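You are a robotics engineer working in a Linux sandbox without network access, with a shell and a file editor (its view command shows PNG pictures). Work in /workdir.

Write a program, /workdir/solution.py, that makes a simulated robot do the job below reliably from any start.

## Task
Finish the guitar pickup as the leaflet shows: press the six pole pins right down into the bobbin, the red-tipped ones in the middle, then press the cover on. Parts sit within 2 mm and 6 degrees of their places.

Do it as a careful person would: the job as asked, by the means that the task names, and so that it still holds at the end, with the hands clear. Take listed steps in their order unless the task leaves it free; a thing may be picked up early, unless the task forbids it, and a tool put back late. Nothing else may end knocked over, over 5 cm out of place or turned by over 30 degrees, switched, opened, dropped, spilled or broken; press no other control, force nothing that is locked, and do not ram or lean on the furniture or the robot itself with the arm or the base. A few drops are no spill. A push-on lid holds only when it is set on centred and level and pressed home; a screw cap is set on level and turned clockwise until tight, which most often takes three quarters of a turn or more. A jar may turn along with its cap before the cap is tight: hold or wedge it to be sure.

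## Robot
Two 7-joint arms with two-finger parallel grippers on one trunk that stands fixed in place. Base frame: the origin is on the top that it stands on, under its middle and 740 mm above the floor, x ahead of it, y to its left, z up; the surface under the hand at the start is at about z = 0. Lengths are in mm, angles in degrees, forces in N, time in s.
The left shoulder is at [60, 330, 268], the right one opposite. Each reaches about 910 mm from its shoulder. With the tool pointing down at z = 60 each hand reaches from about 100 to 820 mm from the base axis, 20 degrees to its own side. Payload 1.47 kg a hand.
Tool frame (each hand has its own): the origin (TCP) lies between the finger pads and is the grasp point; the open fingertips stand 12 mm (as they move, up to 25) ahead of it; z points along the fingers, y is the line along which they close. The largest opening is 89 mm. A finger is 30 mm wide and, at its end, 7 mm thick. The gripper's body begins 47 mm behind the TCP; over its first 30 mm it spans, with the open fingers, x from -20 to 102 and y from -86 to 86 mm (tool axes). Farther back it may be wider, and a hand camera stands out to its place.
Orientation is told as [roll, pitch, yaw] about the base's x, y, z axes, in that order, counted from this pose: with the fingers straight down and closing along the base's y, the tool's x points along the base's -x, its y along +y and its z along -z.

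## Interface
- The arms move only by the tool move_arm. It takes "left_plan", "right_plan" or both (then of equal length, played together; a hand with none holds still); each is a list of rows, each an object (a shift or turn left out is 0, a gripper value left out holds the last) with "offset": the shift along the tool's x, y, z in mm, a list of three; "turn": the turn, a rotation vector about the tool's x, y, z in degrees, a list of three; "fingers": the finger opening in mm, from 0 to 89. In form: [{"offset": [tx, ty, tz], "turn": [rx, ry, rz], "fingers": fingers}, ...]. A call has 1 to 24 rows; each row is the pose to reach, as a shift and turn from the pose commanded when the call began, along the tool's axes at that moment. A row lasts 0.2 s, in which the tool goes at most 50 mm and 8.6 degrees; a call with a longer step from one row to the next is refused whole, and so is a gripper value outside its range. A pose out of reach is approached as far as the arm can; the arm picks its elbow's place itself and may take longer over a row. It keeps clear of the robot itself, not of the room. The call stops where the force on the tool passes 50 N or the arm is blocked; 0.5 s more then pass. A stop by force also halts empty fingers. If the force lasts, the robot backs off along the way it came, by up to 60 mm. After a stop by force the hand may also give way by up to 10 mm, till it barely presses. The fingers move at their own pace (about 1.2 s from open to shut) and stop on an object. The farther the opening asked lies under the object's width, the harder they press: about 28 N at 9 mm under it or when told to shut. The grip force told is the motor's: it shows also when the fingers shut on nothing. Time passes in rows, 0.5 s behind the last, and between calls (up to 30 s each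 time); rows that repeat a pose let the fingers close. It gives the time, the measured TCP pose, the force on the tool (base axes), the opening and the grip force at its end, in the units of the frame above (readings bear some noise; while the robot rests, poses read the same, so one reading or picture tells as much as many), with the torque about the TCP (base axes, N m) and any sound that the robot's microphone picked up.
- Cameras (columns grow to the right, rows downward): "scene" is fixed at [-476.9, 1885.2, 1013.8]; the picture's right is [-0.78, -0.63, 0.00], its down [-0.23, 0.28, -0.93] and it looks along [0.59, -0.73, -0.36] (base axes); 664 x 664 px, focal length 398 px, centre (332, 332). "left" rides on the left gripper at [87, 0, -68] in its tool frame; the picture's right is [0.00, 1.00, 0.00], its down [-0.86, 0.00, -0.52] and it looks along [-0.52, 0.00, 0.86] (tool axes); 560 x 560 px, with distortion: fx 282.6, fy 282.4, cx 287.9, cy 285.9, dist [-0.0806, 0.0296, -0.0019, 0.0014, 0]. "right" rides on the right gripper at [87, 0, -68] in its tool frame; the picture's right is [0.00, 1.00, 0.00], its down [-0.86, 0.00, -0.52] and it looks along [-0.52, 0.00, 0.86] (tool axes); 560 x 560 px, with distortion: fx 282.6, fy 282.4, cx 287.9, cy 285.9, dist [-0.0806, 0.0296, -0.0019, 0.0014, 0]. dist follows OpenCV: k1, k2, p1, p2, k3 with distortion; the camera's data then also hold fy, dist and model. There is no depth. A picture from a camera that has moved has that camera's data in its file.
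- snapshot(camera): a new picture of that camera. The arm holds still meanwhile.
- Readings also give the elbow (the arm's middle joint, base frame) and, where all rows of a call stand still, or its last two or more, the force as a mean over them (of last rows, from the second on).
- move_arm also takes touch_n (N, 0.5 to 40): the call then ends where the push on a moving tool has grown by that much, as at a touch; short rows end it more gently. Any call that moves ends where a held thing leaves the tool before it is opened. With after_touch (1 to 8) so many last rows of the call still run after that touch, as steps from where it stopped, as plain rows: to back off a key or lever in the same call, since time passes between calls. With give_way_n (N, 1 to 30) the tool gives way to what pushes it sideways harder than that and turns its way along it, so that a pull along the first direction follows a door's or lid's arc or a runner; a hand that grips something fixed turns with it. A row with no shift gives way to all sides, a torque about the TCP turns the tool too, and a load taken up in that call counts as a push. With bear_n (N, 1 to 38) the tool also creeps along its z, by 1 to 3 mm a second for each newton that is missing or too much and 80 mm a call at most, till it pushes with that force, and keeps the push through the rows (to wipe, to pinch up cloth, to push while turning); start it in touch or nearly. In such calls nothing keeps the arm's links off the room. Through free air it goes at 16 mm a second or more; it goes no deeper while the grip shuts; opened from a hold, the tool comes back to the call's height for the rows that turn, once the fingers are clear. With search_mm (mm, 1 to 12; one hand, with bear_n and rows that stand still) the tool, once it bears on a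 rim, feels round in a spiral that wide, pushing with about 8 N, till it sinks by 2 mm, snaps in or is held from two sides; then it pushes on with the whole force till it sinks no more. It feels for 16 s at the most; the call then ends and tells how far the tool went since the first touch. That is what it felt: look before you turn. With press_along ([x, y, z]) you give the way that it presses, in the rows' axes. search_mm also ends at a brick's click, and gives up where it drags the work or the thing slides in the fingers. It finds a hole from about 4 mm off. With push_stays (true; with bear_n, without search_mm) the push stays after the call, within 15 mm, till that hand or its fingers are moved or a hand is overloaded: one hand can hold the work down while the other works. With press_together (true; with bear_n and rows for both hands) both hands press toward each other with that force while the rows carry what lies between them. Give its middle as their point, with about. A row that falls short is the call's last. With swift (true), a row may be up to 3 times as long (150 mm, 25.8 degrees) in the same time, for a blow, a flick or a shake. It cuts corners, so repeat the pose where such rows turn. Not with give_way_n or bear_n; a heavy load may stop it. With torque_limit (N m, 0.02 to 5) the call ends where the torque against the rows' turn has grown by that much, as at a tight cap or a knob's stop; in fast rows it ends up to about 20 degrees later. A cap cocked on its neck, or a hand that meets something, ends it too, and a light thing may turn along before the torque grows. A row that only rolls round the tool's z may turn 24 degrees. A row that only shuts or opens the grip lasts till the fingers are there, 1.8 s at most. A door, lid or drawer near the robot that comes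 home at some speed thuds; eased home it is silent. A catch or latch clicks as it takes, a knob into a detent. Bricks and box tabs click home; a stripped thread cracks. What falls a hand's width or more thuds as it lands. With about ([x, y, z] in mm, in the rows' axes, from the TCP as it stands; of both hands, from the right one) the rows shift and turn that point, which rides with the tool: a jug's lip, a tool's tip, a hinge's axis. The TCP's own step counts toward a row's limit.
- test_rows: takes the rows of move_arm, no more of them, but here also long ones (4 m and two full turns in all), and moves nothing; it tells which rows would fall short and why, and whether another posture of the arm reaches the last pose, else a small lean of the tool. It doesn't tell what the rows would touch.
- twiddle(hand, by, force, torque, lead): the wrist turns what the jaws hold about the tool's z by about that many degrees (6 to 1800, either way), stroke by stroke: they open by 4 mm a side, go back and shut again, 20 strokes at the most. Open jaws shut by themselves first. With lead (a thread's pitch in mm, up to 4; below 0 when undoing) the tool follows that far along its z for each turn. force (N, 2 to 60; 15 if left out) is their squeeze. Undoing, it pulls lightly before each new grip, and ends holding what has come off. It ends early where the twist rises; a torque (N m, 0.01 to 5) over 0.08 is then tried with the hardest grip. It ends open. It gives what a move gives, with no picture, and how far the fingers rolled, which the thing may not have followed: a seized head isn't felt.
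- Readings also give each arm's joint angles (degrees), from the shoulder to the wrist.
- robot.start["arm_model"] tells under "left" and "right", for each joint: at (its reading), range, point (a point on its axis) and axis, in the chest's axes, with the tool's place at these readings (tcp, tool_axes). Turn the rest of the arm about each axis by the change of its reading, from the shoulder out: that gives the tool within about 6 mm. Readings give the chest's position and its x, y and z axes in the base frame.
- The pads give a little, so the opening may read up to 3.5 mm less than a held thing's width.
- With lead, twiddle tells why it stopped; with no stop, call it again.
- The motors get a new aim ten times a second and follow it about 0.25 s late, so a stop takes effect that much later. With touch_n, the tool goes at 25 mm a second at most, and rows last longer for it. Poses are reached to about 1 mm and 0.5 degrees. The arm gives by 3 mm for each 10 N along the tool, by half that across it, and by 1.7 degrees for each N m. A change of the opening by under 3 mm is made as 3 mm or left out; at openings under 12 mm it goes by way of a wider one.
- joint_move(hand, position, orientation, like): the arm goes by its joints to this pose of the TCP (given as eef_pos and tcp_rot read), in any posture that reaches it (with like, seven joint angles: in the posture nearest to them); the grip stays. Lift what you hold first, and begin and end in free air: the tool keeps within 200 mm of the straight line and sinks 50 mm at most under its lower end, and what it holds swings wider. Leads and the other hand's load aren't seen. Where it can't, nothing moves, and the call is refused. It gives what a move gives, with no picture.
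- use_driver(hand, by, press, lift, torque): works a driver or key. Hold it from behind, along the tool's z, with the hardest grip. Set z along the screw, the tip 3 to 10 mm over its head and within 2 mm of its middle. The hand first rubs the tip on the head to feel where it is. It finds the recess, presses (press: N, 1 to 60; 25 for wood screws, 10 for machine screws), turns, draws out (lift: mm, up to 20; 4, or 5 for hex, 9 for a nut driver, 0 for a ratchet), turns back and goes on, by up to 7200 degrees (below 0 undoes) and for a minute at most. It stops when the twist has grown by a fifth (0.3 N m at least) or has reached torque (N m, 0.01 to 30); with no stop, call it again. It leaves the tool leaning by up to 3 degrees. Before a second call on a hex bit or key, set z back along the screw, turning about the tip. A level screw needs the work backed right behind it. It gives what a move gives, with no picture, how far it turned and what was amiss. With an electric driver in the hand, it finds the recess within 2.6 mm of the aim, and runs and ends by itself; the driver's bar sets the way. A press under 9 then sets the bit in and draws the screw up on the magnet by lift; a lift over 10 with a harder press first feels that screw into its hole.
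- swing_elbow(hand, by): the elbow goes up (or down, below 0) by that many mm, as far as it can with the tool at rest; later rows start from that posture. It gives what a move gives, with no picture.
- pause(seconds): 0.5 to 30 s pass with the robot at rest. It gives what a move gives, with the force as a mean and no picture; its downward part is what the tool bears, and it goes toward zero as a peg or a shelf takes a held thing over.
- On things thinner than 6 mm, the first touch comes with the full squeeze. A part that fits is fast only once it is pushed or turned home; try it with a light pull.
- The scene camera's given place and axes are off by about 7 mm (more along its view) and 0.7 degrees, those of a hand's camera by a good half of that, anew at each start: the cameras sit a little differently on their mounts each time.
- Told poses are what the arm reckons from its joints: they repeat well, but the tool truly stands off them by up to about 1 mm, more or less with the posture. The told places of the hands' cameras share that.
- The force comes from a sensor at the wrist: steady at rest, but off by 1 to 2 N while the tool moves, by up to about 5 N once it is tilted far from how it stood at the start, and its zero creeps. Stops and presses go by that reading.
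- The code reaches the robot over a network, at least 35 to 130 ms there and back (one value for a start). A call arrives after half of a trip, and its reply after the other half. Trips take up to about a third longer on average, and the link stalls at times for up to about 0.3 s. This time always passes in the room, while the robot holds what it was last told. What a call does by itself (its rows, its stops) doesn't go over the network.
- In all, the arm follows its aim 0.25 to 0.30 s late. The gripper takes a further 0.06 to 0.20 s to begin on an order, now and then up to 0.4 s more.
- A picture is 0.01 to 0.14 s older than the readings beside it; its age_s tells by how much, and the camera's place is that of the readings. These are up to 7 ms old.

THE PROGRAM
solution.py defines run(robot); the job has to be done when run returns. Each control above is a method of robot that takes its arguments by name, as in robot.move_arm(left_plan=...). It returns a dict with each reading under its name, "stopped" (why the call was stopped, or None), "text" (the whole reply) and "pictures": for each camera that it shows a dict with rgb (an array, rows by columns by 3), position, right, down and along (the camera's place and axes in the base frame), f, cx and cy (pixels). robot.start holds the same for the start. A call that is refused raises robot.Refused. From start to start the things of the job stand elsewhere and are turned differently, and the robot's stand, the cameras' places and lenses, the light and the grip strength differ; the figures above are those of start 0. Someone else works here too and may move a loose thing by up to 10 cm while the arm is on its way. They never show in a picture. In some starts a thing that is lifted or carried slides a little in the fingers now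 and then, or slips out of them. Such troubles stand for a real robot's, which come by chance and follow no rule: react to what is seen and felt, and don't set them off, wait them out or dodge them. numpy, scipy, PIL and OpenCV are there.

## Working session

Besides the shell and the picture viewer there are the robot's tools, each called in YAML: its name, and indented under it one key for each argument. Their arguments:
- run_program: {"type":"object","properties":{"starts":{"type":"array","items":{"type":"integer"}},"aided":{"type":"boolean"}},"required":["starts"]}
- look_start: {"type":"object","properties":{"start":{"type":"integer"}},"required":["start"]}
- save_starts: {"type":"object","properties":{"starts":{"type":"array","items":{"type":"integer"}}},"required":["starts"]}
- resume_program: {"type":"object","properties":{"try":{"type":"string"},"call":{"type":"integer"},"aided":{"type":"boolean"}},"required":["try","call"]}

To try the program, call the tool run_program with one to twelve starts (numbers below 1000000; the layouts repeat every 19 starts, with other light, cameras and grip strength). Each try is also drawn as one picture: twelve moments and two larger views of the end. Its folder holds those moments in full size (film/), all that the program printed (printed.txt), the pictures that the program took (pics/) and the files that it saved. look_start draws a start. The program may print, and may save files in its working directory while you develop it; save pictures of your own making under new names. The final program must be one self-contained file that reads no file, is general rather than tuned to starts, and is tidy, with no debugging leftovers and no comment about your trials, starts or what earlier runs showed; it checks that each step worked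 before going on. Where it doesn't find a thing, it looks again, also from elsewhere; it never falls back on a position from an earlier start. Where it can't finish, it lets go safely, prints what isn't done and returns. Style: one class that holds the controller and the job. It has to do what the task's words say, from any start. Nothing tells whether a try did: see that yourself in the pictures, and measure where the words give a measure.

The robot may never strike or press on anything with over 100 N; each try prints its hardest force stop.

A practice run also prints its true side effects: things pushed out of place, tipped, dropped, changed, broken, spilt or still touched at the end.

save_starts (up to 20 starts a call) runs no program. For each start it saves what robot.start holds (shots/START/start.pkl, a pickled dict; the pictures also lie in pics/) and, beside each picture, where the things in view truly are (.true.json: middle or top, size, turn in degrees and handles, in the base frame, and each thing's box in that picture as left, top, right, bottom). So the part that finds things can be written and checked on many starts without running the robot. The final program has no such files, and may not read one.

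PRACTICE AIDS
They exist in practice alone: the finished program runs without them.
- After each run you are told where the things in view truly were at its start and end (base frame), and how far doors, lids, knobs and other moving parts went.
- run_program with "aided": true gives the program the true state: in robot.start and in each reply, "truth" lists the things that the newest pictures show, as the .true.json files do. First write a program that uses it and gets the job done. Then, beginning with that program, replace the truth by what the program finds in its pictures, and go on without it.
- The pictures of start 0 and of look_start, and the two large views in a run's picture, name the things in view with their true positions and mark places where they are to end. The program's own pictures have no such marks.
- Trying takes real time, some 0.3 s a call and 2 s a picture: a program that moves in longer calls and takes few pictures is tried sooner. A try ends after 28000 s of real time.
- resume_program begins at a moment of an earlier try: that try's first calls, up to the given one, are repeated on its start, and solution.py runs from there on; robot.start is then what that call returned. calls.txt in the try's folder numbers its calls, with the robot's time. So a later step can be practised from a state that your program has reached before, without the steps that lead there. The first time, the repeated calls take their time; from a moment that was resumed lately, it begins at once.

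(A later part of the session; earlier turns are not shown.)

```bash
cd /workdir; cat src/h_job.py src/z_debug.py; cat dev/build.sh
```

```text
    # ------------------------------------------------------------------ the pins

    def fetch_pin(self, kind):
        """Get a pin into the left hand so that it can be held upright, its red tip on top."""
        name, expected = kind + " pin", None
        for _ in range(6):
            pin, others, hand = self.locate_pin(kind, expected)
            if pin.standing:
                boxes = [*self.stands(), *others, self.cover, self.leaflet]
                grip = self.best_grip(hand, self.upright_grips(pin), filter(None, boxes), 0.0)
                if not grip:
                    raise RuntimeError(f"there is no room to take the {name}")
                position, rot = self.take(hand, grip, name, to_floor=False)
                self.hold_pin(pin.top - UP * pin.size[2], UP, pin.size[2], position, rot, 0.0)
                if hand == "left":
                    return
                expected = self.lay_down([], LEAN)
                continue
            floor = pin.top[2] - PIN_WIDTH
            boxes = self.obstacles(floor, others)
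            grip = hand == "left" and self.best_grip(hand, self.leaning_grips(pin), boxes, 5.0)
            if grip:
                position, rot = self.take(hand, grip, name, to_floor=True)
                end = pin.top - grip.upward * pin.size[0] / 2
                end[2] = self.lowest(position, rot) + PIN_WIDTH / 2
                self.hold_pin(end, grip.upward, pin.size[0], position, rot, LEAN - 90)
                return
            grip = self.best_grip(hand, self.flat_grips(pin), boxes, 1.0)
            if not grip and self.shove_block(hand, pin, others):
                expected = pin.top
                continue
            grip = grip or self.best_grip(hand, self.flat_grips(pin), boxes, -1.5)
            if not grip:
                raise RuntimeError(f"there is no room to take the {name}")
            position, rot = self.take(hand, grip, name, to_floor=True)
            self.held.middle, self.held.lie = (pin.top - position) @ rot, 0.0
            yaw = LEAN_YAW + self.heading(rot[:, 1]) - 90 - pin.yaw - grip.skew
            expected = self.lay_down([yaw, yaw + 180] if kind == "plain" else [yaw, yaw + 20, yaw - 20])
        raise RuntimeError(f"the {name} doesn't come to lie so that it can be taken")

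    def hold_pin(self, end, upward, length, position, rot, tilt):
        """Note where the held pin's lower end is, and at which tilt of the hand it stands upright."""
        self.held.end = (end - position) @ rot * [1, 0, 1]
        self.held.middle = self.held.end + length / 2 * upward @ rot
        self.held.tilt, self.held.lie = tilt, LEAN

    def hole(self, index):
        return self.bobbin().top + HOLES[index] * self.block.axes[:, 0]

    def easiest(self, place, contact, turns, tilt=0.0):
        """The easiest of some yaws, counted from the bobbin's, to put a point of the left hand at a place."""
        def trouble(turn):
            rot = self.attitude(self.block.yaw + turn, tilt)
            position = place - rot @ contact
            strain = max(self.posture("left", p, rot)[0] for p in (position, self.raised(position, rot)))
            return strain + max(0, 20 - self.room(position, rot, 14, [self.leaflet])) - 0.3 * rot[1, 1]
        return min(turns, key=trouble)

    def come_over(self, target, contact, turns, tilt=0.0):
        """Measure the block and bring a point of the left hand high over target(); the pose to go down to."""
        turn = self.easiest(target(), contact, turns, tilt)
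        self.measure_block([self.block.yaw + turn])
        turn = self.easiest(target(), contact, turns, tilt)
        rot = self.attitude(self.block.yaw + turn, tilt)
        position = target() - rot @ contact
        self.travel("left", self.raised(position, rot), rot)
        return position, rot

    def feed(self, position, rot, least, most, force):
        """Lower the held part from a pose at the mouth of its seat; whether it went at least so far in."""
        def depth():
            return position[2] - self.pose("left")[0][2]

        self.descend("left", position, rot, 8)
        if self.feel("left", position - UP * most, 3.0) is None:
            return False
        if depth() < least:
            self.bear("left", force, 8)
            if depth() < 2.5:
                self.bear("left", 8, 4, search_mm=3.5)
                self.bear("left", force, 8)
            self.bear("left", 1, 4)
        return depth() >= least

    def set_pin(self, index, kind):
        """Fetch a pin and stand it in its hole."""
        self.fetch_pin(kind)
        turns = (90, -90) if self.held.tilt else (0, 180)
        for _ in range(2):
            position, rot = self.come_over(lambda: self.hole(index), self.held.end, turns, self.held.tilt)
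            if self.feed(position, rot, 5.0, 16.0, 5):
                self.release(8)
                self.go("left", self.pose("left")[0] + UP * 20, step=8)
                return
        raise RuntimeError(f"the {kind} pin doesn't go into its hole")

    def press(self, target, home, opening, turns):
        """Press with the fingertips at target() till the top is at the height home; whether a part was there."""
        self.lift("left")
        self.grip("left", opening)
        position, rot = self.come_over(lambda: np.array([*target()[:2], home]), [0, 0, TIP], turns)
        self.descend("left", position, rot, 18)
        if self.feel("left", position - UP * 1.2) is None:
            return False
        for force in (22, 30, 38):
            self.bear("left", force, 16)
            snapped, proud = "snap" in self.now["text"], self.pose("left")[0][2] - position[2]
            if proud < (1.2 if snapped else 0.3 if force > 22 else -np.inf):
                break
        self.bear("left", 1, 6)
        self.lift("left")
        if proud > 1.2:
            raise RuntimeError("a part doesn't go right down")
        return proud > -1.8

    def fit_pin(self):
        index, kind = ORDER[self.pins_home]
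        if self.pins_set == self.pins_home:
            self.set_pin(index, kind)
            self.pins_set += 1
        beside = np.sign(HOLES[index]) * 2.5     # keeps the fingers off the pin's neighbour
        if not self.press(lambda: self.hole(index) + beside * self.block.axes[:, 0],
                          self.block.top[2] + PIN_LENGTH[kind], 0, (90, -90)):
            self.pins_set -= 1
            raise RuntimeError(f"the {kind} pin isn't in its hole")
        self.pins_home += 1

    # ------------------------------------------------------------------ the cover

    def locate_cover(self, expected=None):
        """The cover seen from close by, with how it lies, and the hand for it."""
        rough = (cover and cover.top for cover in map(self.find_cover, self.overviews()))
        for top in chain([expected, self.cover and self.cover.top], rough):
            if top is not None:
                hand = self.hand_for(top)
                view = self.look(hand, top, 200)
                cover = view and self.find_cover(view)
                if cover and np.linalg.norm((cover.top - top)[:2]) > 20:
                    hand = self.hand_for(cover.top)
                    view = self.look(hand, cover.top, 200)
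                    cover = view and self.find_cover(view)
                if cover:
                    return self.read_cover(view, cover), hand
        raise RuntimeError("the cover is not to be seen")

    def read_cover(self, view, outline):
        """How the cover lies: upright, inverted, on its side, askew over an edge, or on the bobbin."""
        along, across = outline.axes.T[:2]
        middle = self.come_to_rest(view, outline.top, COVER[2])
        floors = [self.floor(middle + u * along + v * across) for u, v in product((-32, -4, 4, 32), (-4, 4))]
        floor = min(floors[2:6])
        if floor < max(floors) and floor < self.bobbin().top[2]:
            return self.box(middle, np.mean(floors) + COVER[2], outline.yaw, COVER, lie="askew")
        best = (0.6, "side", floor + COVER[1], None)
        for lie, level in (("upright", floor + COVER[2]), ("inverted", floor + 1.5), ("seated", COVER_HOME + 1)):
            score, holes = self.find_holes(view, self.lift_to(view, outline.top, level), outline.axes, 5)
            misfit = abs(np.polyfit(HOLES, holes @ along, 1)[0] - 1)
            if misfit < 0.03 and score > best[0]:
                best = (score, lie, max(level, floor + COVER[2]) if lie == "inverted" else level, holes)
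        _, lie, top, holes = best
        if holes is None:
            lie = "side" if outline.size[1] < 19 else "askew"
            return self.box(self.lift_to(view, outline.top, top), top, outline.yaw, COVER, lie=lie)
        return self.box(holes.mean(0), top, self.heading(HOLES @ holes), COVER, lie=lie)

    def closed_side(self, hand, cover):
        """The direction in which the face with the holes points, of a cover that lies on its side."""
        scores = []
        for sign in (1, -1):
            out = sign * cover.axes[:, 1]
            view = self.look(hand, cover.top + 85 * out, 190, [self.heading(-out)], tilt=-5)
            face = cover.top + out * COVER[2] / 2 - UP * COVER[1] / 2
            scores.append(view and self.find_holes(view, face, np.c_[cover.axes[:, 0], UP], 3)[0] or 0)
            if scores[-1] > 0.7:
                return out
        return cover.axes[:, 1] * (1 if scores[0] > scores[1] else -1)

    def cover_grips(self, cover):
        """Ways to take the cover by its long sides."""
        width = COVER[2] if cover.lie == "side" else COVER[1]
        for flip, slide, depth, play in product((0, 180), range(-24, 25, 8), (9, 6), (16, 8)):
            rot = self.attitude(cover.yaw + flip)
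            cost = abs(slide) / 20 + (9 - depth) / 4 + (16 - play) / 16
            yield self.grip_at(cover.top + slide * rot[:, 0] - UP * depth, rot, width + play, cost, width=width)

    def rolling_grips(self, cover, ways):
        """Ways to take the cover by its ends, so that a lean of the hand turns one of these ways up."""
        width = COVER[2] if cover.lie == "side" else COVER[1]
        for way, tilt in product(ways, (-14, 0)):
            corner = cover.top - way * width / 2 - UP * 10
            yield self.grip_at(corner, self.attitude(self.heading(-way), tilt), 84, (tilt + 14) / 14,
                               contact=[-14, 0, self.fingertip(COVER[0])], width=COVER[0])

    def fetch_cover(self):
        """Get the cover upright into the left hand, unless it sits on the bobbin."""
        expected = None
        for _ in range(6):
            cover, hand = self.locate_cover(expected)
            if cover.lie == "seated":
                return
            self.cover, grip = None, None
            boxes = self.obstacles(0)
            if hand == "left" and cover.lie in ("side", "inverted"):
                ways = [self.closed_side(hand, cover)] if cover.lie == "side" else [cover.axes[:, 1], -cover.axes[:, 1]]
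                grip = self.best_grip(hand, self.rolling_grips(cover, ways), boxes, 2.0)
            rolling = bool(grip)
            grip = grip or self.best_grip(hand, self.cover_grips(cover), boxes, 0.5)
            if not grip:
                raise RuntimeError("there is no room to take the cover")
            position, rot = self.take(hand, grip, "cover", to_floor=False)
            self.held.middle = (cover.top - position) @ rot * [1, 0, 1]
            self.held.lie = 0.0
            if hand == "left" and cover.lie == "upright":
                return
            expected = self.lay_down([LEAN_YAW], LEAN) if rolling else self.lay_down([LEAN_YAW + 90, LEAN_YAW - 90])
        raise RuntimeError("the cover doesn't come to lie upright")

    def fit_cover(self):
        self.fetch_cover()
        for attempt in range(3):
            if not self.held:
                break
            if attempt == 2:
                raise RuntimeError("the cover doesn't go over the bobbin")
            position, rot = self.come_over(lambda: self.bobbin().top, self.held.middle + UP * COVER[2], (0, 180))
            if self.feed(position, rot, 9.0, 14.0, 6):
                self.release(10)
        if not self.press(lambda: self.bobbin().top, COVER_HOME, 8, (0, 180)):
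            raise RuntimeError("the cover isn't on the bobbin")
        self.cover_home = True

    # ------------------------------------------------------------------ the job

    def clear_hands(self):
        """Lift both hands and lay down what is still held."""
        for hand in PARK:
            self.lift(hand)
        if self.held:
            self.lay_down([LEAN_YAW], self.held.lie)

    def run(self):
        for hand in PARK:
            self.go(hand, self.pose(hand)[0] + [-100, 0, 20])
        setbacks = []
        while not self.cover_home and len(setbacks) < 8:
            try:
                self.clear_hands()
                self.survey()
                while self.pins_home < len(ORDER):
                    self.fit_pin()
                    setbacks.clear()
                self.fit_cover()
            except (RuntimeError, self.robot.Refused) as trouble:
                setbacks.append(trouble)
                print(f"Looking again: {trouble}.")
        self.clear_hands()
        if not self.cover_home:
            print(f"Not done: {len(ORDER) - self.pins_home} pins and the cover are not pressed home.")


def run(robot):
    PickupJob(robot).run()


# ---- development tracing
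import pickle, time
np.set_printoptions(precision=1, suppress=True, linewidth=200)
class Traced(PickupJob):
    n = 0
    def log(self, *a):
        with open("trace.txt", "a") as f: print("%6.1f" % self.now["t"], *a, file=f)
    def state(self, hand, tag):
        l = self.now
        extra = [x for x in l["text"].split("\n") if x.startswith(("heard", "hand out")) or "reach" in x]
        self.log("   ", tag, hand[0], l[hand + "_eef_pos"], l[hand + "_tcp_rot"], "F", l[hand + "_contact_force"], "op", l[hand + "_opening"], (l["stopped"] or "")[:150], extra or "")
    def send(self, hand, rows, **o):
        try: return super().send(hand, rows, **o)
        finally: self.state(hand, "mv%d%s" % (len(rows), "".join(" %s=%s" % (k[:4], v) for k, v in {**o, **{k: v for k, v in rows[0].items() if k == "fingers"}}.items() if k != "press_along")))
    def swing(self, hand, position, rot, joints):
        try: return super().swing(hand, position, rot, joints)
        finally: self.state(hand, "swing")
    def develop(self, hand, picture):
        self.n += 1; self.log("pic", self.n)
        pickle.dump({"pic": dict(picture), "hand": hand, "truth": None, "world": {k: getattr(self, k) for k in ("mounts", "casts", "board", "holder", "block", "cover", "leaflet", "held")}}, open("p%03d.pkl" % self.n, "wb"))
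        return super().develop(hand, picture)
def brief(x):
    if isinstance(x, Thing): return "<" + " ".join("%s=%s" % (k, brief(v)) for k, v in vars(x).items() if k not in ("axes", "rot", "image", "focal", "dist", "centre", "size")) + ">"
    if isinstance(x, (tuple, list)): return "(" + ", ".join(map(brief, x)) + ")" if len(x) < 5 else "[%d]" % len(x)
    if isinstance(x, np.ndarray): return str(x) if x.ndim == 1 else "R"
    if isinstance(x, (float, np.floating)): return "%.1f" % x
    return "" if callable(x) or hasattr(x, "__next__") else str(x)
def traced(name):
    def call(self, *a, **k):
        try: r = getattr(PickupJob, name)(self, *a, **k)
        except Exception as e:
            self.log(name, "RAISED", e); raise
        self.log(name, brief([x for x in a if not isinstance(x, list)]), "->", brief(r), *([self.mounts[a[0]].round(2).tolist()] if name == "calibrate" else [brief(self.block)] if name == "measure_block" else []))
        return r
    setattr(Traced, name, call)
for name in "survey locate_pin best_grip take lay_down shove_block feel feed press fit_pin locate_cover closed_side fit_cover measure_block find_leaflet".split(): traced(name)
def run(robot):
    if "arm_model" not in robot.start: robot.start["arm_model"] = pickle.load(open("/workdir/shots/1/start.pkl", "rb"))["arm_model"]
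    job = Traced(robot); t = time.process_time()
    try: job.run()
    finally: job.log("END", job.mounts, "cpu", time.process_time() - t)
#!/bin/sh
cd /workdir/src; if [ "$1" = final ]; then cat [a-y]_*.py > ../solution.py; else cat [a-z]_*.py > ../solution.py; fi; python3 -m py_compile ../solution.py; wc -l ../solution.py
```

```bash
cd /workdir; ls runs | tail; grep -n "" runs/015_start1/trace.txt | sed -n 1,175p | cut -c1-220
```

```text
013_start30
013_start31
013_start32
013_start33
013_start34
013_start35
013_start36
013_start37
014_start1
015_start1
1:   1.4     mv4 l [277.3, 105.7, 345.6] [0.0, 0.0, 0.1] F [-0.2, -0.2, -0.4] op 88.8  
2:   2.8     mv4 r [309.0, -275.5, 360.5] [-0.1, 0.1, 0.0] F [0.2, 0.0, 0.0] op 88.8  
3:   5.5     swing r [299.5, -540.1, 300.1] [0.0, 0.2, -60.0] F [0.1, 0.3, 0.3] op 88.8  
4:   7.9     swing l [316.2, -89.9, 300.5] [-0.2, 8.2, -0.1] F [-0.1, -0.2, 0.0] op 88.8  
5:   7.9 pic 1
6:  11.1     swing l [300.1, -108.3, 335.4] [0.0, -13.9, 0.0] F [0.1, -0.6, -0.6] op 88.8  
7:  11.1 pic 2
8:  11.1 find_leaflet (<hand=left position=[ 200.6 -108.   381.1]>) -> <top=[ 548.7 -161.3  137.1]>
9:  12.5     swing l [323.2, -107.9, 137.7] [0.2, 9.9, 0.2] F [0.1, -0.2, -0.5] op 88.8  
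10:  12.5 pic 3
11:  15.3     swing l [250.2, -26.8, 186.2] [0.1, 3.9, 90.0] F [0.1, -0.2, -0.4] op 88.8  
12:  15.3 pic 4
13:  18.4     swing l [176.9, -108.5, 137.6] [0.0, 10.0, -179.8] F [0.5, 0.2, -0.4] op 88.8  
14:  18.4 pic 5
15:  20.6     swing l [250.0, -173.1, 150.7] [0.2, 15.9, -89.9] F [-0.1, -0.1, -0.1] op 88.8  
16:  20.6 pic 6
17:  26.0     swing l [311.0, -47.1, 232.5] [0.0, 0.0, 45.0] F [0.1, -0.2, -0.1] op 88.8  
18:  26.0 pic 7
19:  29.8     swing l [325.4, -105.9, 152.5] [0.3, 8.2, -0.2] F [-0.1, -0.2, -0.1] op 88.8  
20:  29.8 pic 8
21:  29.8 measure_block () -> <hand=left position=[ 250.  -105.8  232.6]> <top=[ 248.7 -105.8   32. ] yaw=-88.3>
22:  29.8 survey () -> None
23:  31.2     swing l [320.4, 26.5, 190.7] [0.0, 8.0, -0.1] F [0.0, 0.1, -0.5] op 88.8  
24:  31.2 pic 9
25:  34.6     swing l [338.2, 1.0, 121.6] [0.1, 8.2, -0.1] F [0.0, -0.1, -0.4] op 88.8  
26:  34.6 pic 10
27:  34.6 locate_pin (red, None) -> (<top=[262.2   0.8  32. ] yaw=91.8 kind=red standing=True>, [5], left)
28:  34.6 best_grip (left, , , 0.0) -> <position=[262.2   0.8  50.3] opening=14 cost=0 width=6.0 room=7.0>
29:  36.7     mv2 l [338.7, 1.1, 136.9] [0.0, 8.0, -0.1] F [0.1, -0.5, -0.1] op 88.8  
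30:  39.5     swing l [261.9, 1.1, 134.1] [0.0, -0.1, 92.0] F [0.4, -0.2, -0.3] op 88.8  
31:  41.3     mv1 fing=14.0 l [262.0, 1.0, 134.0] [0.0, -0.1, 92.0] F [0.4, -0.2, -0.3] op 13.7  
32:  42.3     mv2 l [262.6, 0.5, 102.9] [-0.1, 0.1, 91.4] F [-0.2, -0.1, -0.1] op 13.7  
33:  44.9     mv10 touc=6 l [261.8, 1.0, 60.4] [-0.1, 0.1, 92.0] F [0.4, 0.2, 0.1] op 13.7  
34:  45.9     mv2 l [261.8, 1.0, 60.6] [-0.1, 0.1, 92.0] F [0.4, 0.1, 0.1] op 13.7  
35:  46.8     mv2 l [263.0, 0.6, 59.3] [0.4, -0.4, 92.0] F [-0.1, 0.1, 0.3] op 13.7  
36:  47.8     mv2 l [261.7, 1.0, 60.3] [-0.1, 0.1, 91.5] F [0.0, 0.0, 0.0] op 13.7  
37:  48.8     mv2 l [262.8, 0.9, 60.2] [-0.1, 0.1, 92.0] F [-0.2, -0.1, -0.2] op 13.7  
38:  51.3     mv10 touc=2.0 l [261.7, 0.2, 50.4] [-0.1, 0.1, 92.0] F [-0.1, -0.1, -0.2] op 13.7  
39:  51.3 feel (left, [262.2   0.8  50.3]) -> None
40:  52.5     mv1 fing=0.0 l [261.7, 0.2, 50.4] [-0.1, 0.1, 92.0] F [-0.1, 0.0, -0.3] op 6.5  
41:  53.3     mv1 l [261.7, 0.2, 50.4] [-0.1, 0.1, 92.0] F [0.0, 0.1, -0.2] op 6.5  
42:  53.3 take (left, <position=[262.2   0.8  50.3] opening=14 cost=0 width=6.0 room=7.0>, red pin) -> ([261.7   0.2  50.4], R)
43:  55.1     mv6 l [262.0, 0.3, 134.8] [-0.1, 0.1, 92.0] F [0.0, -0.2, 0.0] op 6.5  
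44:  56.0     swing l [246.4, -29.6, 152.3] [0.0, 7.8, 91.6] F [0.0, -0.3, 0.0] op 6.5  
45:  56.0 pic 11
46:  56.0 measure_block () -> <hand=left position=[ 249.5 -105.6  232.8]> <top=[ 248.9 -106.    32. ] yaw=-88.4>
47:  57.4     swing l [248.8, -102.0, 133.7] [-0.2, 0.1, 91.7] F [-0.3, 0.0, -0.1] op 6.5  
48:  58.3     mv2 l [249.0, -100.8, 103.3] [0.2, 0.1, 91.7] F [0.0, -0.4, 0.1] op 6.5  
49:  59.7     mv4 touc=6 l [248.4, -101.2, 92.0] [-0.1, 0.0, 91.7] F [-0.3, -0.2, -0.3] op 6.5  
50:  60.7     mv2 l [248.4, -101.1, 91.9] [-0.1, 0.0, 91.7] F [-0.3, -0.2, -0.4] op 6.5  
51:  61.7     mv2 l [249.4, -102.2, 93.1] [-0.1, 0.0, 91.7] F [0.0, 0.1, -0.4] op 6.5  
52:  62.6     mv2 l [248.6, -101.0, 91.8] [0.4, 0.0, 91.2] F [0.0, -0.3, -0.2] op 6.5  
53:  63.6     mv2 l [249.4, -101.1, 92.9] [-0.1, 0.0, 91.7] F [0.0, -0.1, -0.5] op 6.5  
54:  66.3     mv22 touc=3.0 l [248.6, -101.8, 82.6] [-0.1, 0.0, 91.7] F [-0.3, 0.2, 0.2] op 6.5 stopped in row 11 (left hand): the force on the tool changed by as much as was asked; the commanded pose now lies on the row
55:  66.3 feel (left, [ 248.8 -101.4   68.4], 3.0) -> 14.2
56:  68.5     mv8 bear=5 give=1 l [248.1, -101.0, 80.1] [-0.1, -0.3, 91.6] F [-0.4, -1.6, 3.0] op 6.5  
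57:  69.9     mv4 bear=1 give=1 l [248.1, -101.0, 80.4] [-0.1, -0.4, 91.7] F [-0.2, -1.1, 1.1] op 6.5  
58:  69.9 feed [5] -> False
59:  71.3     mv4 l [248.2, -100.9, 133.9] [-0.1, -0.5, 91.7] F [-0.1, -0.1, -0.5] op 6.5  
60:  72.5     swing l [246.7, -29.4, 152.6] [0.3, 8.0, 91.6] F [-0.3, -0.4, -0.4] op 6.5  
61:  72.5 pic 12
62:  72.5 measure_block () -> <hand=left position=[ 250.2 -105.2  232.4]> <top=[ 248.9 -105.4   32. ] yaw=-88.3>
63:  73.8     swing l [248.8, -101.6, 133.3] [-0.1, 0.0, 91.7] F [-0.2, -0.1, -0.6] op 6.5  
64:  74.8     mv2 l [248.3, -99.8, 103.5] [-0.1, 0.1, 91.7] F [0.0, -0.2, 0.1] op 6.5  
65:  76.1     mv4 touc=6 l [249.0, -101.3, 92.3] [-0.1, 0.1, 91.7] F [-0.2, -0.3, -0.1] op 6.5  
66:  77.1     mv2 l [248.8, -100.0, 91.9] [0.4, 0.0, 91.7] F [0.1, -0.1, -0.3] op 6.5  
67:  78.1     mv2 l [248.8, -101.3, 93.2] [-0.1, -0.4, 91.7] F [-0.4, 0.2, -0.1] op 6.5  
68:  79.0     mv2 l [248.9, -100.8, 92.0] [-0.1, 0.1, 91.7] F [-0.2, 0.3, -0.5] op 6.5  
69:  81.6     mv21 touc=3.0 l [248.5, -100.9, 82.8] [-0.1, 0.0, 91.7] F [-0.6, 0.2, 0.0] op 6.5 stopped in row 10 (left hand): the force on the tool changed by as much as was asked; the commanded pose now lies on the row
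70:  81.6 feel (left, [ 248.7 -100.8   68.4], 3.0) -> 14.4
71:  83.8     mv8 bear=5 give=1 l [248.2, -100.7, 80.4] [-0.1, 0.2, 91.6] F [0.3, -1.3, 2.7] op 6.5  
72:  85.2     mv4 bear=1 give=1 l [248.2, -100.8, 80.5] [-0.1, 0.1, 91.7] F [0.2, -1.0, 2.2] op 6.5  
73:  85.2 feed [5] -> False
74:  85.2 fit_pin RAISED the red pin doesn't go into its hole
75:  86.5     mv4 l [247.6, -100.7, 134.1] [-0.1, 0.1, 91.7] F [0.1, -0.2, -0.3] op 6.5  
76:  87.9     swing l [247.2, -101.0, 299.6] [-0.1, 0.0, 91.7] F [-0.1, -0.2, -0.3] op 6.5  
77:  91.3     swing l [300.0, 285.2, 300.3] [0.1, 68.2, 80.1] F [0.0, -0.2, -0.5] op 6.5  
78:  92.6     swing l [349.6, 285.4, 132.5] [-0.1, 67.9, 79.8] F [-0.4, -0.5, -0.4] op 6.5  
79:  94.0     mv4 l [349.3, 285.2, 55.7] [-0.1, 68.2, 80.2] F [-0.5, -0.5, -0.1] op 6.5  
80:  99.4     mv24 touc=2.0 l [349.1, 285.0, 28.3] [-0.1, 68.2, 80.2] F [-0.7, -0.4, -0.2] op 6.5  
81: 101.3     mv8 touc=2.0 l [349.9, 285.5, 23.4] [0.0, 68.2, 80.2] F [-0.3, -0.3, 0.1] op 6.5 stopped in row 7 (left hand): the force on the tool changed by as much as was asked; the commanded pose now lies on the row's
82: 101.3 feel (left, [349.4 285.3  21. ]) -> 2.4
83: 102.5     mv1 fing=15.5 l [349.2, 285.4, 23.5] [-0.1, 68.2, 80.2] F [0.4, -0.5, 0.3] op 16.1  
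84: 103.8     mv4 l [349.8, 285.0, 43.0] [-0.1, 68.2, 80.2] F [-0.2, -0.8, -0.3] op 16.1  
85: 105.6     mv6 l [349.3, 284.6, 133.2] [0.0, 68.2, 80.3] F [-0.6, -0.4, -0.6] op 16.1  
86: 105.6 lay_down (68.0) -> [345. 260.   0.]
87: 108.3     swing l [316.2, -89.9, 301.2] [0.1, 7.9, -0.1] F [-0.6, -0.1, -0.5] op 16.1  
88: 108.3 pic 13
89: 111.8     swing l [325.0, -105.7, 152.3] [0.2, 8.2, -0.1] F [-0.3, 0.0, -0.6] op 16.1  
90: 111.8 pic 14
91: 111.8 measure_block () -> <hand=left position=[ 250.2 -105.4  232. ]> <top=[ 249.1 -105.7   32. ] yaw=-88.3>
92: 111.8 survey () -> None
93: 113.9     swing l [320.4, 24.8, 190.3] [0.1, 8.0, -0.1] F [-0.5, -0.3, -0.4] op 16.1  
94: 113.9 pic 15
95: 117.7     swing l [305.8, 23.5, 122.1] [0.1, 8.0, -0.1] F [-0.3, -0.1, -0.2] op 16.1  
96: 117.7 pic 16
97: 117.7 locate_pin (red, None) -> (<top=[229.1  24.   32. ] yaw=91.7 kind=red standing=True>, (<top=[228.5  47.8  30. ] yaw=91.7 kind=plain standing=True>, <top=[229.9   0.1  30. ] yaw=91.7 kind=plain standing=True>, <
98: 117.7 best_grip (left, , , 0.0) -> <position=[229.1  24.   50.3] opening=14 cost=0 width=6.0 room=6.9>
99: 119.6     mv2 l [305.2, 24.0, 136.7] [0.1, 8.0, -0.1] F [-0.3, 0.1, -0.2] op 16.1  
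100: 122.5     swing l [228.9, 24.1, 134.0] [0.0, -0.2, 91.6] F [-0.6, 0.1, 0.2] op 16.1  
101: 123.8     mv1 fing=14.0 l [229.0, 23.9, 135.0] [0.1, -0.2, 91.5] F [-0.5, 0.2, 0.1] op 12.7  
102: 124.8     mv2 l [228.9, 24.8, 102.0] [0.1, 0.3, 92.0] F [-0.4, -0.4, -0.2] op 12.7  
103: 127.3     mv10 touc=6 l [229.7, 23.6, 60.1] [-0.4, -0.2, 92.0] F [-0.2, -0.1, 0.1] op 12.7  
104: 128.3     mv2 l [228.5, 23.7, 60.3] [0.1, 0.3, 91.5] F [-0.5, -0.2, 0.1] op 12.7  
105: 129.3     mv2 l [229.8, 24.6, 60.0] [0.1, -0.2, 91.5] F [-0.5, -0.2, -0.3] op 12.7  
106: 130.3     mv2 l [228.7, 23.4, 59.9] [0.1, -0.2, 92.0] F [-0.3, 0.2, -0.1] op 12.7  
107: 131.2     mv2 l [228.8, 23.8, 61.0] [0.1, 0.3, 92.0] F [-0.3, -0.3, 0.0] op 12.7  
108: 133.8     mv10 touc=2.0 l [229.5, 24.3, 50.1] [0.1, 0.2, 92.0] F [-0.3, 0.5, 0.0] op 12.7  
109: 133.8 feel (left, [229.1  24.   50.3]) -> None
110: 135.0     mv1 fing=0.0 l [229.5, 24.3, 50.1] [0.1, 0.2, 91.5] F [-0.4, 0.5, 0.1] op 6.5  
111: 135.8     mv1 l [229.5, 24.3, 50.1] [0.1, 0.2, 91.5] F [-0.4, 0.3, 0.1] op 6.5  
112: 135.8 take (left, <position=[229.1  24.   50.3] opening=14 cost=0 width=6.0 room=6.9>, red pin) -> ([229.5  24.3  50.1], R)
113: 137.6     mv6 l [229.1, 24.4, 135.0] [0.1, 0.2, 91.5] F [-0.2, -0.1, -0.2] op 6.5  
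114: 138.4     swing l [247.0, -29.7, 152.6] [0.1, 7.9, 91.5] F [0.1, 0.2, 0.1] op 6.5  
115: 138.4 pic 17
116: 138.4 measure_block () -> <hand=left position=[ 250.  -105.9  232.9]> <top=[ 248.6 -105.7   32. ] yaw=-88.3>
117: 139.9     swing l [248.3, -100.5, 133.5] [-0.1, 0.1, 91.7] F [-0.4, -0.2, -0.1] op 6.5  
118: 140.9     mv2 l [248.4, -100.4, 103.1] [0.2, -0.2, 91.8] F [-0.4, 0.0, -0.3] op 6.5  
119: 142.3     mv4 touc=6 l [248.4, -99.8, 92.2] [-0.2, 0.3, 91.8] F [-0.7, -0.1, -0.1] op 6.5  
120: 143.3     mv2 l [248.6, -100.3, 92.1] [0.3, -0.3, 91.2] F [-0.1, -0.2, 0.0] op 6.5  
121: 146.0     mv21 touc=3.0 l [248.5, -100.7, 82.1] [0.3, -0.2, 91.2] F [-0.7, -0.5, 0.0] op 6.5 stopped in row 11 (left hand): the force on the tool changed by as much as was asked; the commanded pose now lies on the r
122: 146.0 feel (left, [ 248.4 -100.3   68.1], 3.0) -> 14.0
123: 148.2     mv8 bear=5 give=1 l [248.1, -100.8, 78.6] [0.3, -0.1, 91.2] F [-1.6, -0.1, 3.9] op 6.5  
124: 149.6     mv4 bear=1 give=1 l [248.0, -100.8, 78.8] [0.2, -0.2, 91.2] F [0.1, -0.8, 2.7] op 6.5  
125: 149.6 feed [5] -> True
126: 150.8     mv1 fing=14.5 l [247.7, -100.2, 78.6] [0.2, -0.2, 91.2] F [-0.2, 0.0, -0.2] op 14.9  
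127: 152.1     mv4 l [248.0, -100.5, 98.6] [0.2, -0.2, 91.2] F [-0.4, -0.2, -0.4] op 14.9  
128: 153.3     mv3 l [247.4, -100.6, 134.2] [0.2, -0.2, 91.2] F [0.1, -0.1, -0.5] op 14.9  
129: 154.5     mv1 fing=0.0 l [247.4, -100.7, 134.2] [0.2, -0.2, 91.2] F [0.0, -0.3, -0.5] op 0.0  
130: 157.4     swing l [324.9, -104.0, 152.9] [-0.1, 8.0, 1.6] F [-0.5, -0.3, -0.2] op 0.0  
131: 157.4 pic 18
132: 157.4 measure_block () -> <hand=left position=[ 249.4 -105.5  232.9]> <top=[ 248.5 -105.4   32. ] yaw=-88.4>
133: 158.6     swing l [248.5, -97.5, 134.3] [-0.1, -0.1, 1.8] F [-0.2, -0.3, -0.3] op 0.0  
134: 159.6     mv2 l [248.1, -97.8, 102.4] [0.1, 0.2, 1.3] F [-0.3, -0.1, 0.1] op 0.0  
135: 160.8     mv3 touc=6 l [248.1, -97.6, 93.2] [0.0, 0.1, 1.8] F [-0.5, 0.1, 0.3] op 0.0  
136: 163.1     mv17 touc=2.0 l [248.7, -97.9, 86.6] [0.0, 0.1, 1.8] F [-0.3, -0.3, 0.7] op 0.0 stopped in row 9 (left hand): the force on the tool changed by as much as was asked; the commanded pose now lies on the row's
137: 163.1 feel (left, [248.3 -97.7  74.1]) -> 12.5
138: 166.8     mv16 bear=22 give=1 l [250.4, -98.4, 74.6] [-1.0, -0.3, 1.8] F [-0.2, 0.1, 20.9] op 0.0  ['heard: snap']
139: 168.6     mv6 bear=1 give=1 l [248.5, -95.1, 75.2] [-0.2, 0.2, 1.9] F [1.0, -1.0, 2.2] op 0.0  
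140: 170.0     mv4 l [248.5, -94.5, 134.5] [-0.1, 0.3, 1.8] F [-0.1, -0.1, -0.2] op 0.0  
141: 170.0 press (, 51.0, 0, (90, -90)) -> True
142: 170.0 fit_pin () -> None
143: 171.3     swing l [321.9, 25.0, 190.7] [0.0, 7.8, 0.1] F [-0.3, -0.3, 0.0] op 0.0  
144: 171.3 pic 19
145: 175.2     swing l [422.9, 268.5, 96.4] [0.1, 8.0, 0.0] F [-0.2, -0.2, -0.6] op 0.0  
146: 175.2 pic 20
147: 175.2 locate_pin (red, None) -> (<top=[346.5 266.9   6. ] yaw=81.6 kind=red standing=False>, (), left)
148: 175.2 best_grip (left, , 5.0) -> <position=[349.7 288.   24.3] opening=14 cost=0 width=6.0 upward=[0.1 1.  0. ] room=171.9>
149: 176.7     mv3 l [422.5, 269.2, 136.7] [0.1, 7.9, 0.1] F [-0.4, -0.2, -0.2] op 0.0  
150: 180.0     swing l [349.8, 288.2, 133.5] [0.1, 68.0, 81.8] F [-0.5, -0.6, -0.4] op 0.0  
151: 181.2     mv1 fing=14.0 l [349.7, 288.1, 133.5] [0.1, 68.0, 81.8] F [-0.6, -0.5, -0.4] op 13.9  
152: 182.2     mv2 l [350.0, 288.3, 100.8] [0.1, 68.1, 81.7] F [-0.4, -0.5, -0.4] op 13.9  
153: 185.7     mv15 touc=6 l [349.4, 288.0, 34.0] [0.1, 68.0, 81.8] F [-0.6, -0.1, -0.4] op 13.9  
154: 188.7     mv12 touc=2.0 l [349.5, 288.0, 23.4] [0.0, 68.0, 81.8] F [0.1, 0.0, 0.3] op 13.9 stopped in row 12 (left hand): the force on the tool changed by as much as was asked; the commanded pose now lies on the row
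155: 188.7 feel (left, [349.7 288.   21.3]) -> 2.1
156: 190.1     mv1 fing=0.0 l [349.4, 288.0, 23.4] [0.1, 68.0, 81.8] F [-0.1, -0.4, -0.4] op 6.5  
157: 190.8     mv1 l [349.4, 288.0, 23.4] [0.1, 68.0, 81.7] F [-0.2, -0.2, -0.3] op 6.5  
158: 190.8 take (left, <position=[349.7 288.   24.3] opening=14 cost=0 width=6.0 upward=[0.1 1.  0. ] room=171.9>, red pin) -> ([349.4 288.   23.4], R)
159: 192.8     mv7 l [349.4, 287.6, 132.9] [0.1, 68.0, 81.8] F [0.0, -0.3, -0.4] op 6.5  
160: 194.2     swing l [299.8, 287.5, 300.2] [0.1, 67.8, 81.8] F [-0.7, 0.1, -0.4] op 6.5  
161: 196.9     swing l [300.2, -103.5, 300.3] [0.1, 7.9, 1.7] F [-0.1, 0.2, -0.3] op 6.5  
162: 198.1     swing l [325.3, -103.1, 152.8] [0.0, 8.1, 1.6] F [-0.8, 0.1, -0.2] op 6.5  
163: 198.1 pic 21
164: 198.1 measure_block () -> <hand=left position=[ 250.1 -104.7  232.7]> <top=[ 248.8 -105.5   32. ] yaw=-88.4>
165: 200.0     swing l [228.8, -110.5, 138.4] [-0.2, -22.3, 1.6] F [-0.3, 0.3, -0.6] op 6.5  
166: 201.0     mv2 l [228.2, -111.5, 106.2] [0.2, -21.7, 1.5] F [-0.2, 0.0, -0.3] op 6.5  
167: 202.8     mv6 touc=6 l [229.6, -111.7, 85.2] [0.3, -21.7, 1.5] F [-0.4, -0.2, -0.6] op 6.5  
168: 203.7     mv2 l [229.3, -111.4, 86.2] [-0.3, -22.2, 1.7] F [-0.2, -0.2, -0.5] op 6.5  
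169: 204.7     mv2 l [228.2, -110.2, 85.7] [-0.3, -22.2, 1.7] F [-0.3, 0.1, -0.2] op 6.5  
170: 205.7     mv2 l [229.7, -111.8, 86.1] [0.3, -21.7, 1.9] F [-0.6, 0.2, -0.3] op 6.5  
171: 206.6     mv2 l [228.3, -111.5, 86.0] [0.2, -22.2, 1.4] F [-0.1, -0.1, -0.5] op 6.5  
172: 209.2     mv22 touc=3.0 l [228.4, -111.5, 77.1] [0.3, -22.2, 1.4] F [-0.3, -0.2, -0.1] op 6.5 stopped in row 10 (left hand): the force on the tool changed by as much as was asked; the commanded pose now lies on the 
173: 209.2 feel (left, [ 229.  -111.2   61.8], 3.0) -> 15.3
174: 211.4     mv8 bear=5 give=1 l [228.3, -112.0, 73.5] [0.0, -22.4, 1.6] F [-0.3, 0.2, 4.7] op 6.5  
175: 212.8     mv4 bear=1 give=1 l [228.7, -111.8, 74.0] [0.0, -22.3, 1.4] F [-1.6, 0.0, 3.2] op 6.5  
```

```bash
cd /workdir; grep -E "feed|bear=|feel \(|press|RAISED|END" runs/015_start1/trace.txt | cut -c1-170 | sed -n 20,140p
```

```text
 170.0 press (, 51.0, 0, (90, -90)) -> True
 188.7 feel (left, [349.7 288.   21.3]) -> 2.1
 209.2 feel (left, [ 229.  -111.2   61.8], 3.0) -> 15.3
 211.4     mv8 bear=5 give=1 l [228.3, -112.0, 73.5] [0.0, -22.4, 1.6] F [-0.3, 0.2, 4.7] op 6.5  
 212.8     mv4 bear=1 give=1 l [228.7, -111.8, 74.0] [0.0, -22.3, 1.4] F [-1.6, 0.0, 3.2] op 6.5  
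 212.8 feed [5] -> False
 223.2 feel (left, [ 228.9 -111.3   61.8], 3.0) -> 15.7
 225.4     mv8 bear=5 give=1 l [228.4, -112.0, 75.1] [0.2, -22.8, 1.5] F [-1.1, -2.0, 1.3] op 6.5  
 226.7     mv4 bear=1 give=1 l [228.4, -112.1, 74.9] [0.4, -22.8, 1.5] F [-0.6, -1.0, 0.6] op 6.5  
 226.7 feed [5] -> False
 226.7 fit_pin RAISED the red pin doesn't go into its hole
 242.4 feel (left, [348.7 281.   21. ]) -> 2.4
 271.8 feel (left, [349.5 281.5  21.3]) -> 2.2
 291.9 feel (left, [ 229.  -111.5   62.2], 3.0) -> 16.8
 294.1     mv8 bear=5 give=1 l [227.8, -112.1, 75.9] [0.3, -22.3, 1.4] F [-0.9, -1.4, 2.7] op 6.0  
 311.2     mv4 bear=8 sear=3.5 l [227.8, -113.4, 68.8] [1.4, -22.5, 3.1] F [-12.8, 7.9, 9.8] op 6.0  
 313.4     mv8 bear=5 give=1 l [227.1, -112.4, 68.6] [0.1, -23.5, 2.7] F [-1.3, -1.0, 3.9] op 6.0  
 314.8     mv4 bear=1 give=1 l [227.2, -112.4, 69.0] [0.3, -23.3, 2.6] F [-0.8, 1.5, -0.5] op 6.0  
 314.8 feed [5] -> True
 331.9 feel (left, [ 248.9 -112.7   74.1]) -> 7.2
 335.7     mv16 bear=22 give=1 l [248.8, -112.8, 74.7] [0.4, 0.0, 1.5] F [-0.4, 0.0, 22.3] op 0.0  ['heard: snap']
 337.5     mv6 bear=1 give=1 l [248.0, -110.4, 75.0] [1.2, 0.3, 1.5] F [0.1, -2.7, 2.7] op 0.0  
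 338.8 press (, 51.0, 0, (90, -90)) -> True
 358.2 feel (left, [228.8  48.1  48.3]) -> None
 369.4 feel (left, [248.5 -89.7  66.3], 3.0) -> 14.6
 371.6     mv8 bear=5 give=1 l [247.9, -89.8, 77.6] [0.0, 0.0, 92.1] F [-1.1, 1.0, 3.5] op 6.5  
 372.9     mv4 bear=1 give=1 l [247.7, -89.6, 78.1] [0.0, 0.0, 92.2] F [-0.5, -0.6, 2.4] op 6.5  
 372.9 feed [5] -> False
 385.9 feel (left, [248.3 -89.5  66.3], 3.0) -> 13.9
 388.0     mv8 bear=5 give=1 l [248.1, -89.6, 75.1] [0.3, 0.1, 91.2] F [-1.0, -0.2, 2.5] op 6.5  
 389.4     mv4 bear=1 give=1 l [247.9, -89.5, 75.0] [0.2, 0.1, 91.2] F [1.5, -0.4, 2.3] op 6.5  
 389.4 feed [5] -> True
 404.2 feel (left, [248.1 -87.3  72.1]) -> 7.8
 407.9     mv16 bear=22 give=1 l [248.4, -86.9, 72.4] [-1.4, -0.2, 1.8] F [-0.7, -0.7, 20.3] op 0.0  ['heard: snap']
 409.7     mv6 bear=1 give=1 l [246.5, -83.1, 73.2] [-0.3, 0.2, 1.8] F [1.1, -1.4, 2.2] op 0.0  
 411.3 press (, 49.0, 0, (90, -90)) -> True
 427.1 feel (left, [261.8  24.8  48.3]) -> None
 442.2 feel (left, [ 249.4 -120.2   66.5], 3.0) -> 14.3
 444.3     mv8 bear=5 give=1 l [248.9, -120.8, 80.3] [-0.5, -0.1, 91.5] F [-1.9, 1.7, 7.3] op 6.5  
 446.8     mv4 bear=8 sear=3.5 l [248.6, -120.8, 74.0] [-0.5, -0.1, 91.6] F [-0.4, -0.6, 0.7] op 6.5 stopped in row 4 (left hand): it sank and bears again, or is held fro
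 448.9     mv8 bear=5 give=1 l [248.5, -120.8, 74.0] [-0.6, 0.0, 91.6] F [0.2, 0.1, 4.9] op 6.5  
 450.3     mv4 bear=1 give=1 l [248.5, -120.8, 74.0] [-0.5, -0.1, 91.6] F [-0.2, -1.2, 0.5] op 6.5  
 450.3 feed [5] -> True
 468.9 feel (left, [ 249.6 -123.5   72.1]) -> 7.9
 472.7     mv16 bear=22 give=1 l [250.1, -124.3, 72.5] [0.1, 0.0, 1.8] F [-0.4, -0.3, 22.2] op 0.0  ['heard: snap']
 474.4     mv6 bear=1 give=1 l [248.4, -120.7, 73.3] [0.7, 0.3, 1.8] F [-0.4, -0.8, 2.9] op 0.0  
 476.0 press (, 49.0, 0, (90, -90)) -> True
 495.4 feel (left, [230.4  -0.5  48.3]) -> None
 510.1 feel (left, [248.6 -79.   66.4], 3.0) -> 14.3
 512.3     mv8 bear=5 give=1 l [248.2, -79.6, 77.7] [0.2, -0.3, 91.6] F [-1.5, -0.2, 4.3] op 6.5  
 513.7     mv4 bear=1 give=1 l [248.2, -79.6, 78.1] [0.2, -0.4, 91.6] F [-0.6, -0.9, 1.3] op 6.5  
 513.7 feed [5] -> False
 523.6 feel (left, [248.  -79.   66.4], 3.0) -> 13.0
 525.8     mv8 bear=5 give=1 l [247.8, -78.9, 74.0] [-0.1, 0.2, 91.4] F [1.2, -2.6, 1.6] op 6.5  
 527.1     mv4 bear=1 give=1 l [247.9, -79.1, 73.8] [0.0, -0.1, 91.3] F [0.0, -0.9, 0.3] op 6.5  
 527.1 feed [5] -> True
 545.2 feel (left, [248.2 -77.   72.1]) -> 7.8
 549.0     mv16 bear=22 give=1 l [248.1, -76.6, 72.5] [-0.4, 0.0, 1.6] F [-0.6, 1.0, 21.0] op 0.0  ['heard: snap']
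 550.8     mv6 bear=1 give=1 l [246.0, -71.9, 72.9] [0.0, 0.1, 1.6] F [0.8, -0.6, 2.4] op 0.0  
 552.3 press (, 49.0, 0, (90, -90)) -> True
 570.8 feel (left, [330.5  82.7  32.6]) -> 2.6
 585.7 feel (left, [344.9 259.6  22.3]) -> 2.8
 609.7 feel (left, [348.4 281.1  21.3]) -> 2.0
 625.0 feel (left, [ 229.8 -132.    60. ], 3.0) -> 9.1
 625.0 feed [5] -> True
 639.8 feel (left, [ 249.9 -133.9   72.1]) -> 1.5
 643.6     mv16 bear=22 give=1 l [249.2, -134.8, 73.1] [0.2, -0.4, 1.8] F [-0.1, -0.6, 22.4] op 0.0  
 647.4     mv16 bear=30 give=1 l [249.4, -135.0, 72.8] [0.4, -0.4, 1.7] F [-0.1, -1.3, 29.0] op 0.0  
 649.2     mv6 bear=1 give=1 l [247.0, -129.7, 73.7] [1.5, -0.2, 1.7] F [0.1, -0.4, 2.1] op 0.0  
 650.7 press (, 49.0, 0, (90, -90)) -> True
 667.3 feel (left, [ 311.2 -218.    38.4]) -> None
 683.9 feel (left, [ 249.  -105.9   61. ], 3.0) -> 13.2
 686.0     mv8 bear=6 give=1 l [248.5, -105.7, 68.8] [-0.1, -0.7, 91.8] F [0.0, -2.0, 1.0] op 19.7  
 687.4     mv4 bear=1 give=1 l [248.2, -106.3, 67.4] [-0.1, -1.0, 91.8] F [0.2, 0.3, 0.1] op 19.7  
 687.4 feed [5] -> False
 702.4 feel (left, [ 248.9 -105.8   61. ], 3.0) -> 2.6
 702.4 feed [5] -> True
 718.2 feel (left, [ 248.8 -105.2   71.6]) -> 3.0
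 722.0     mv16 bear=22 give=1 l [248.2, -105.0, 73.9] [-0.1, 0.4, 91.8] F [-0.3, -0.8, 21.5] op 6.0  
 725.8     mv16 bear=30 give=1 l [248.2, -105.1, 73.8] [0.0, 0.2, 91.8] F [-0.4, 0.3, 30.0] op 6.0  
 729.5     mv16 bear=38 give=1 l [248.3, -105.1, 73.0] [-0.2, 0.7, 91.8] F [0.1, 0.4, 38.8] op 6.5  ['heard: snap']
 731.3     mv6 bear=1 give=1 l [247.6, -99.9, 74.2] [0.1, -0.4, 92.1] F [1.6, -0.2, 3.5] op 5.5  
 732.3 press (, 48.5, 8, (0, 180)) -> True
 733.5 END {'left': array([ 2.5,  2. , -2.5,  0.5,  0.1, -0.1]), 'right': array([0., 0., 0., 0., 0., 0.])} cpu 32.074899823
```

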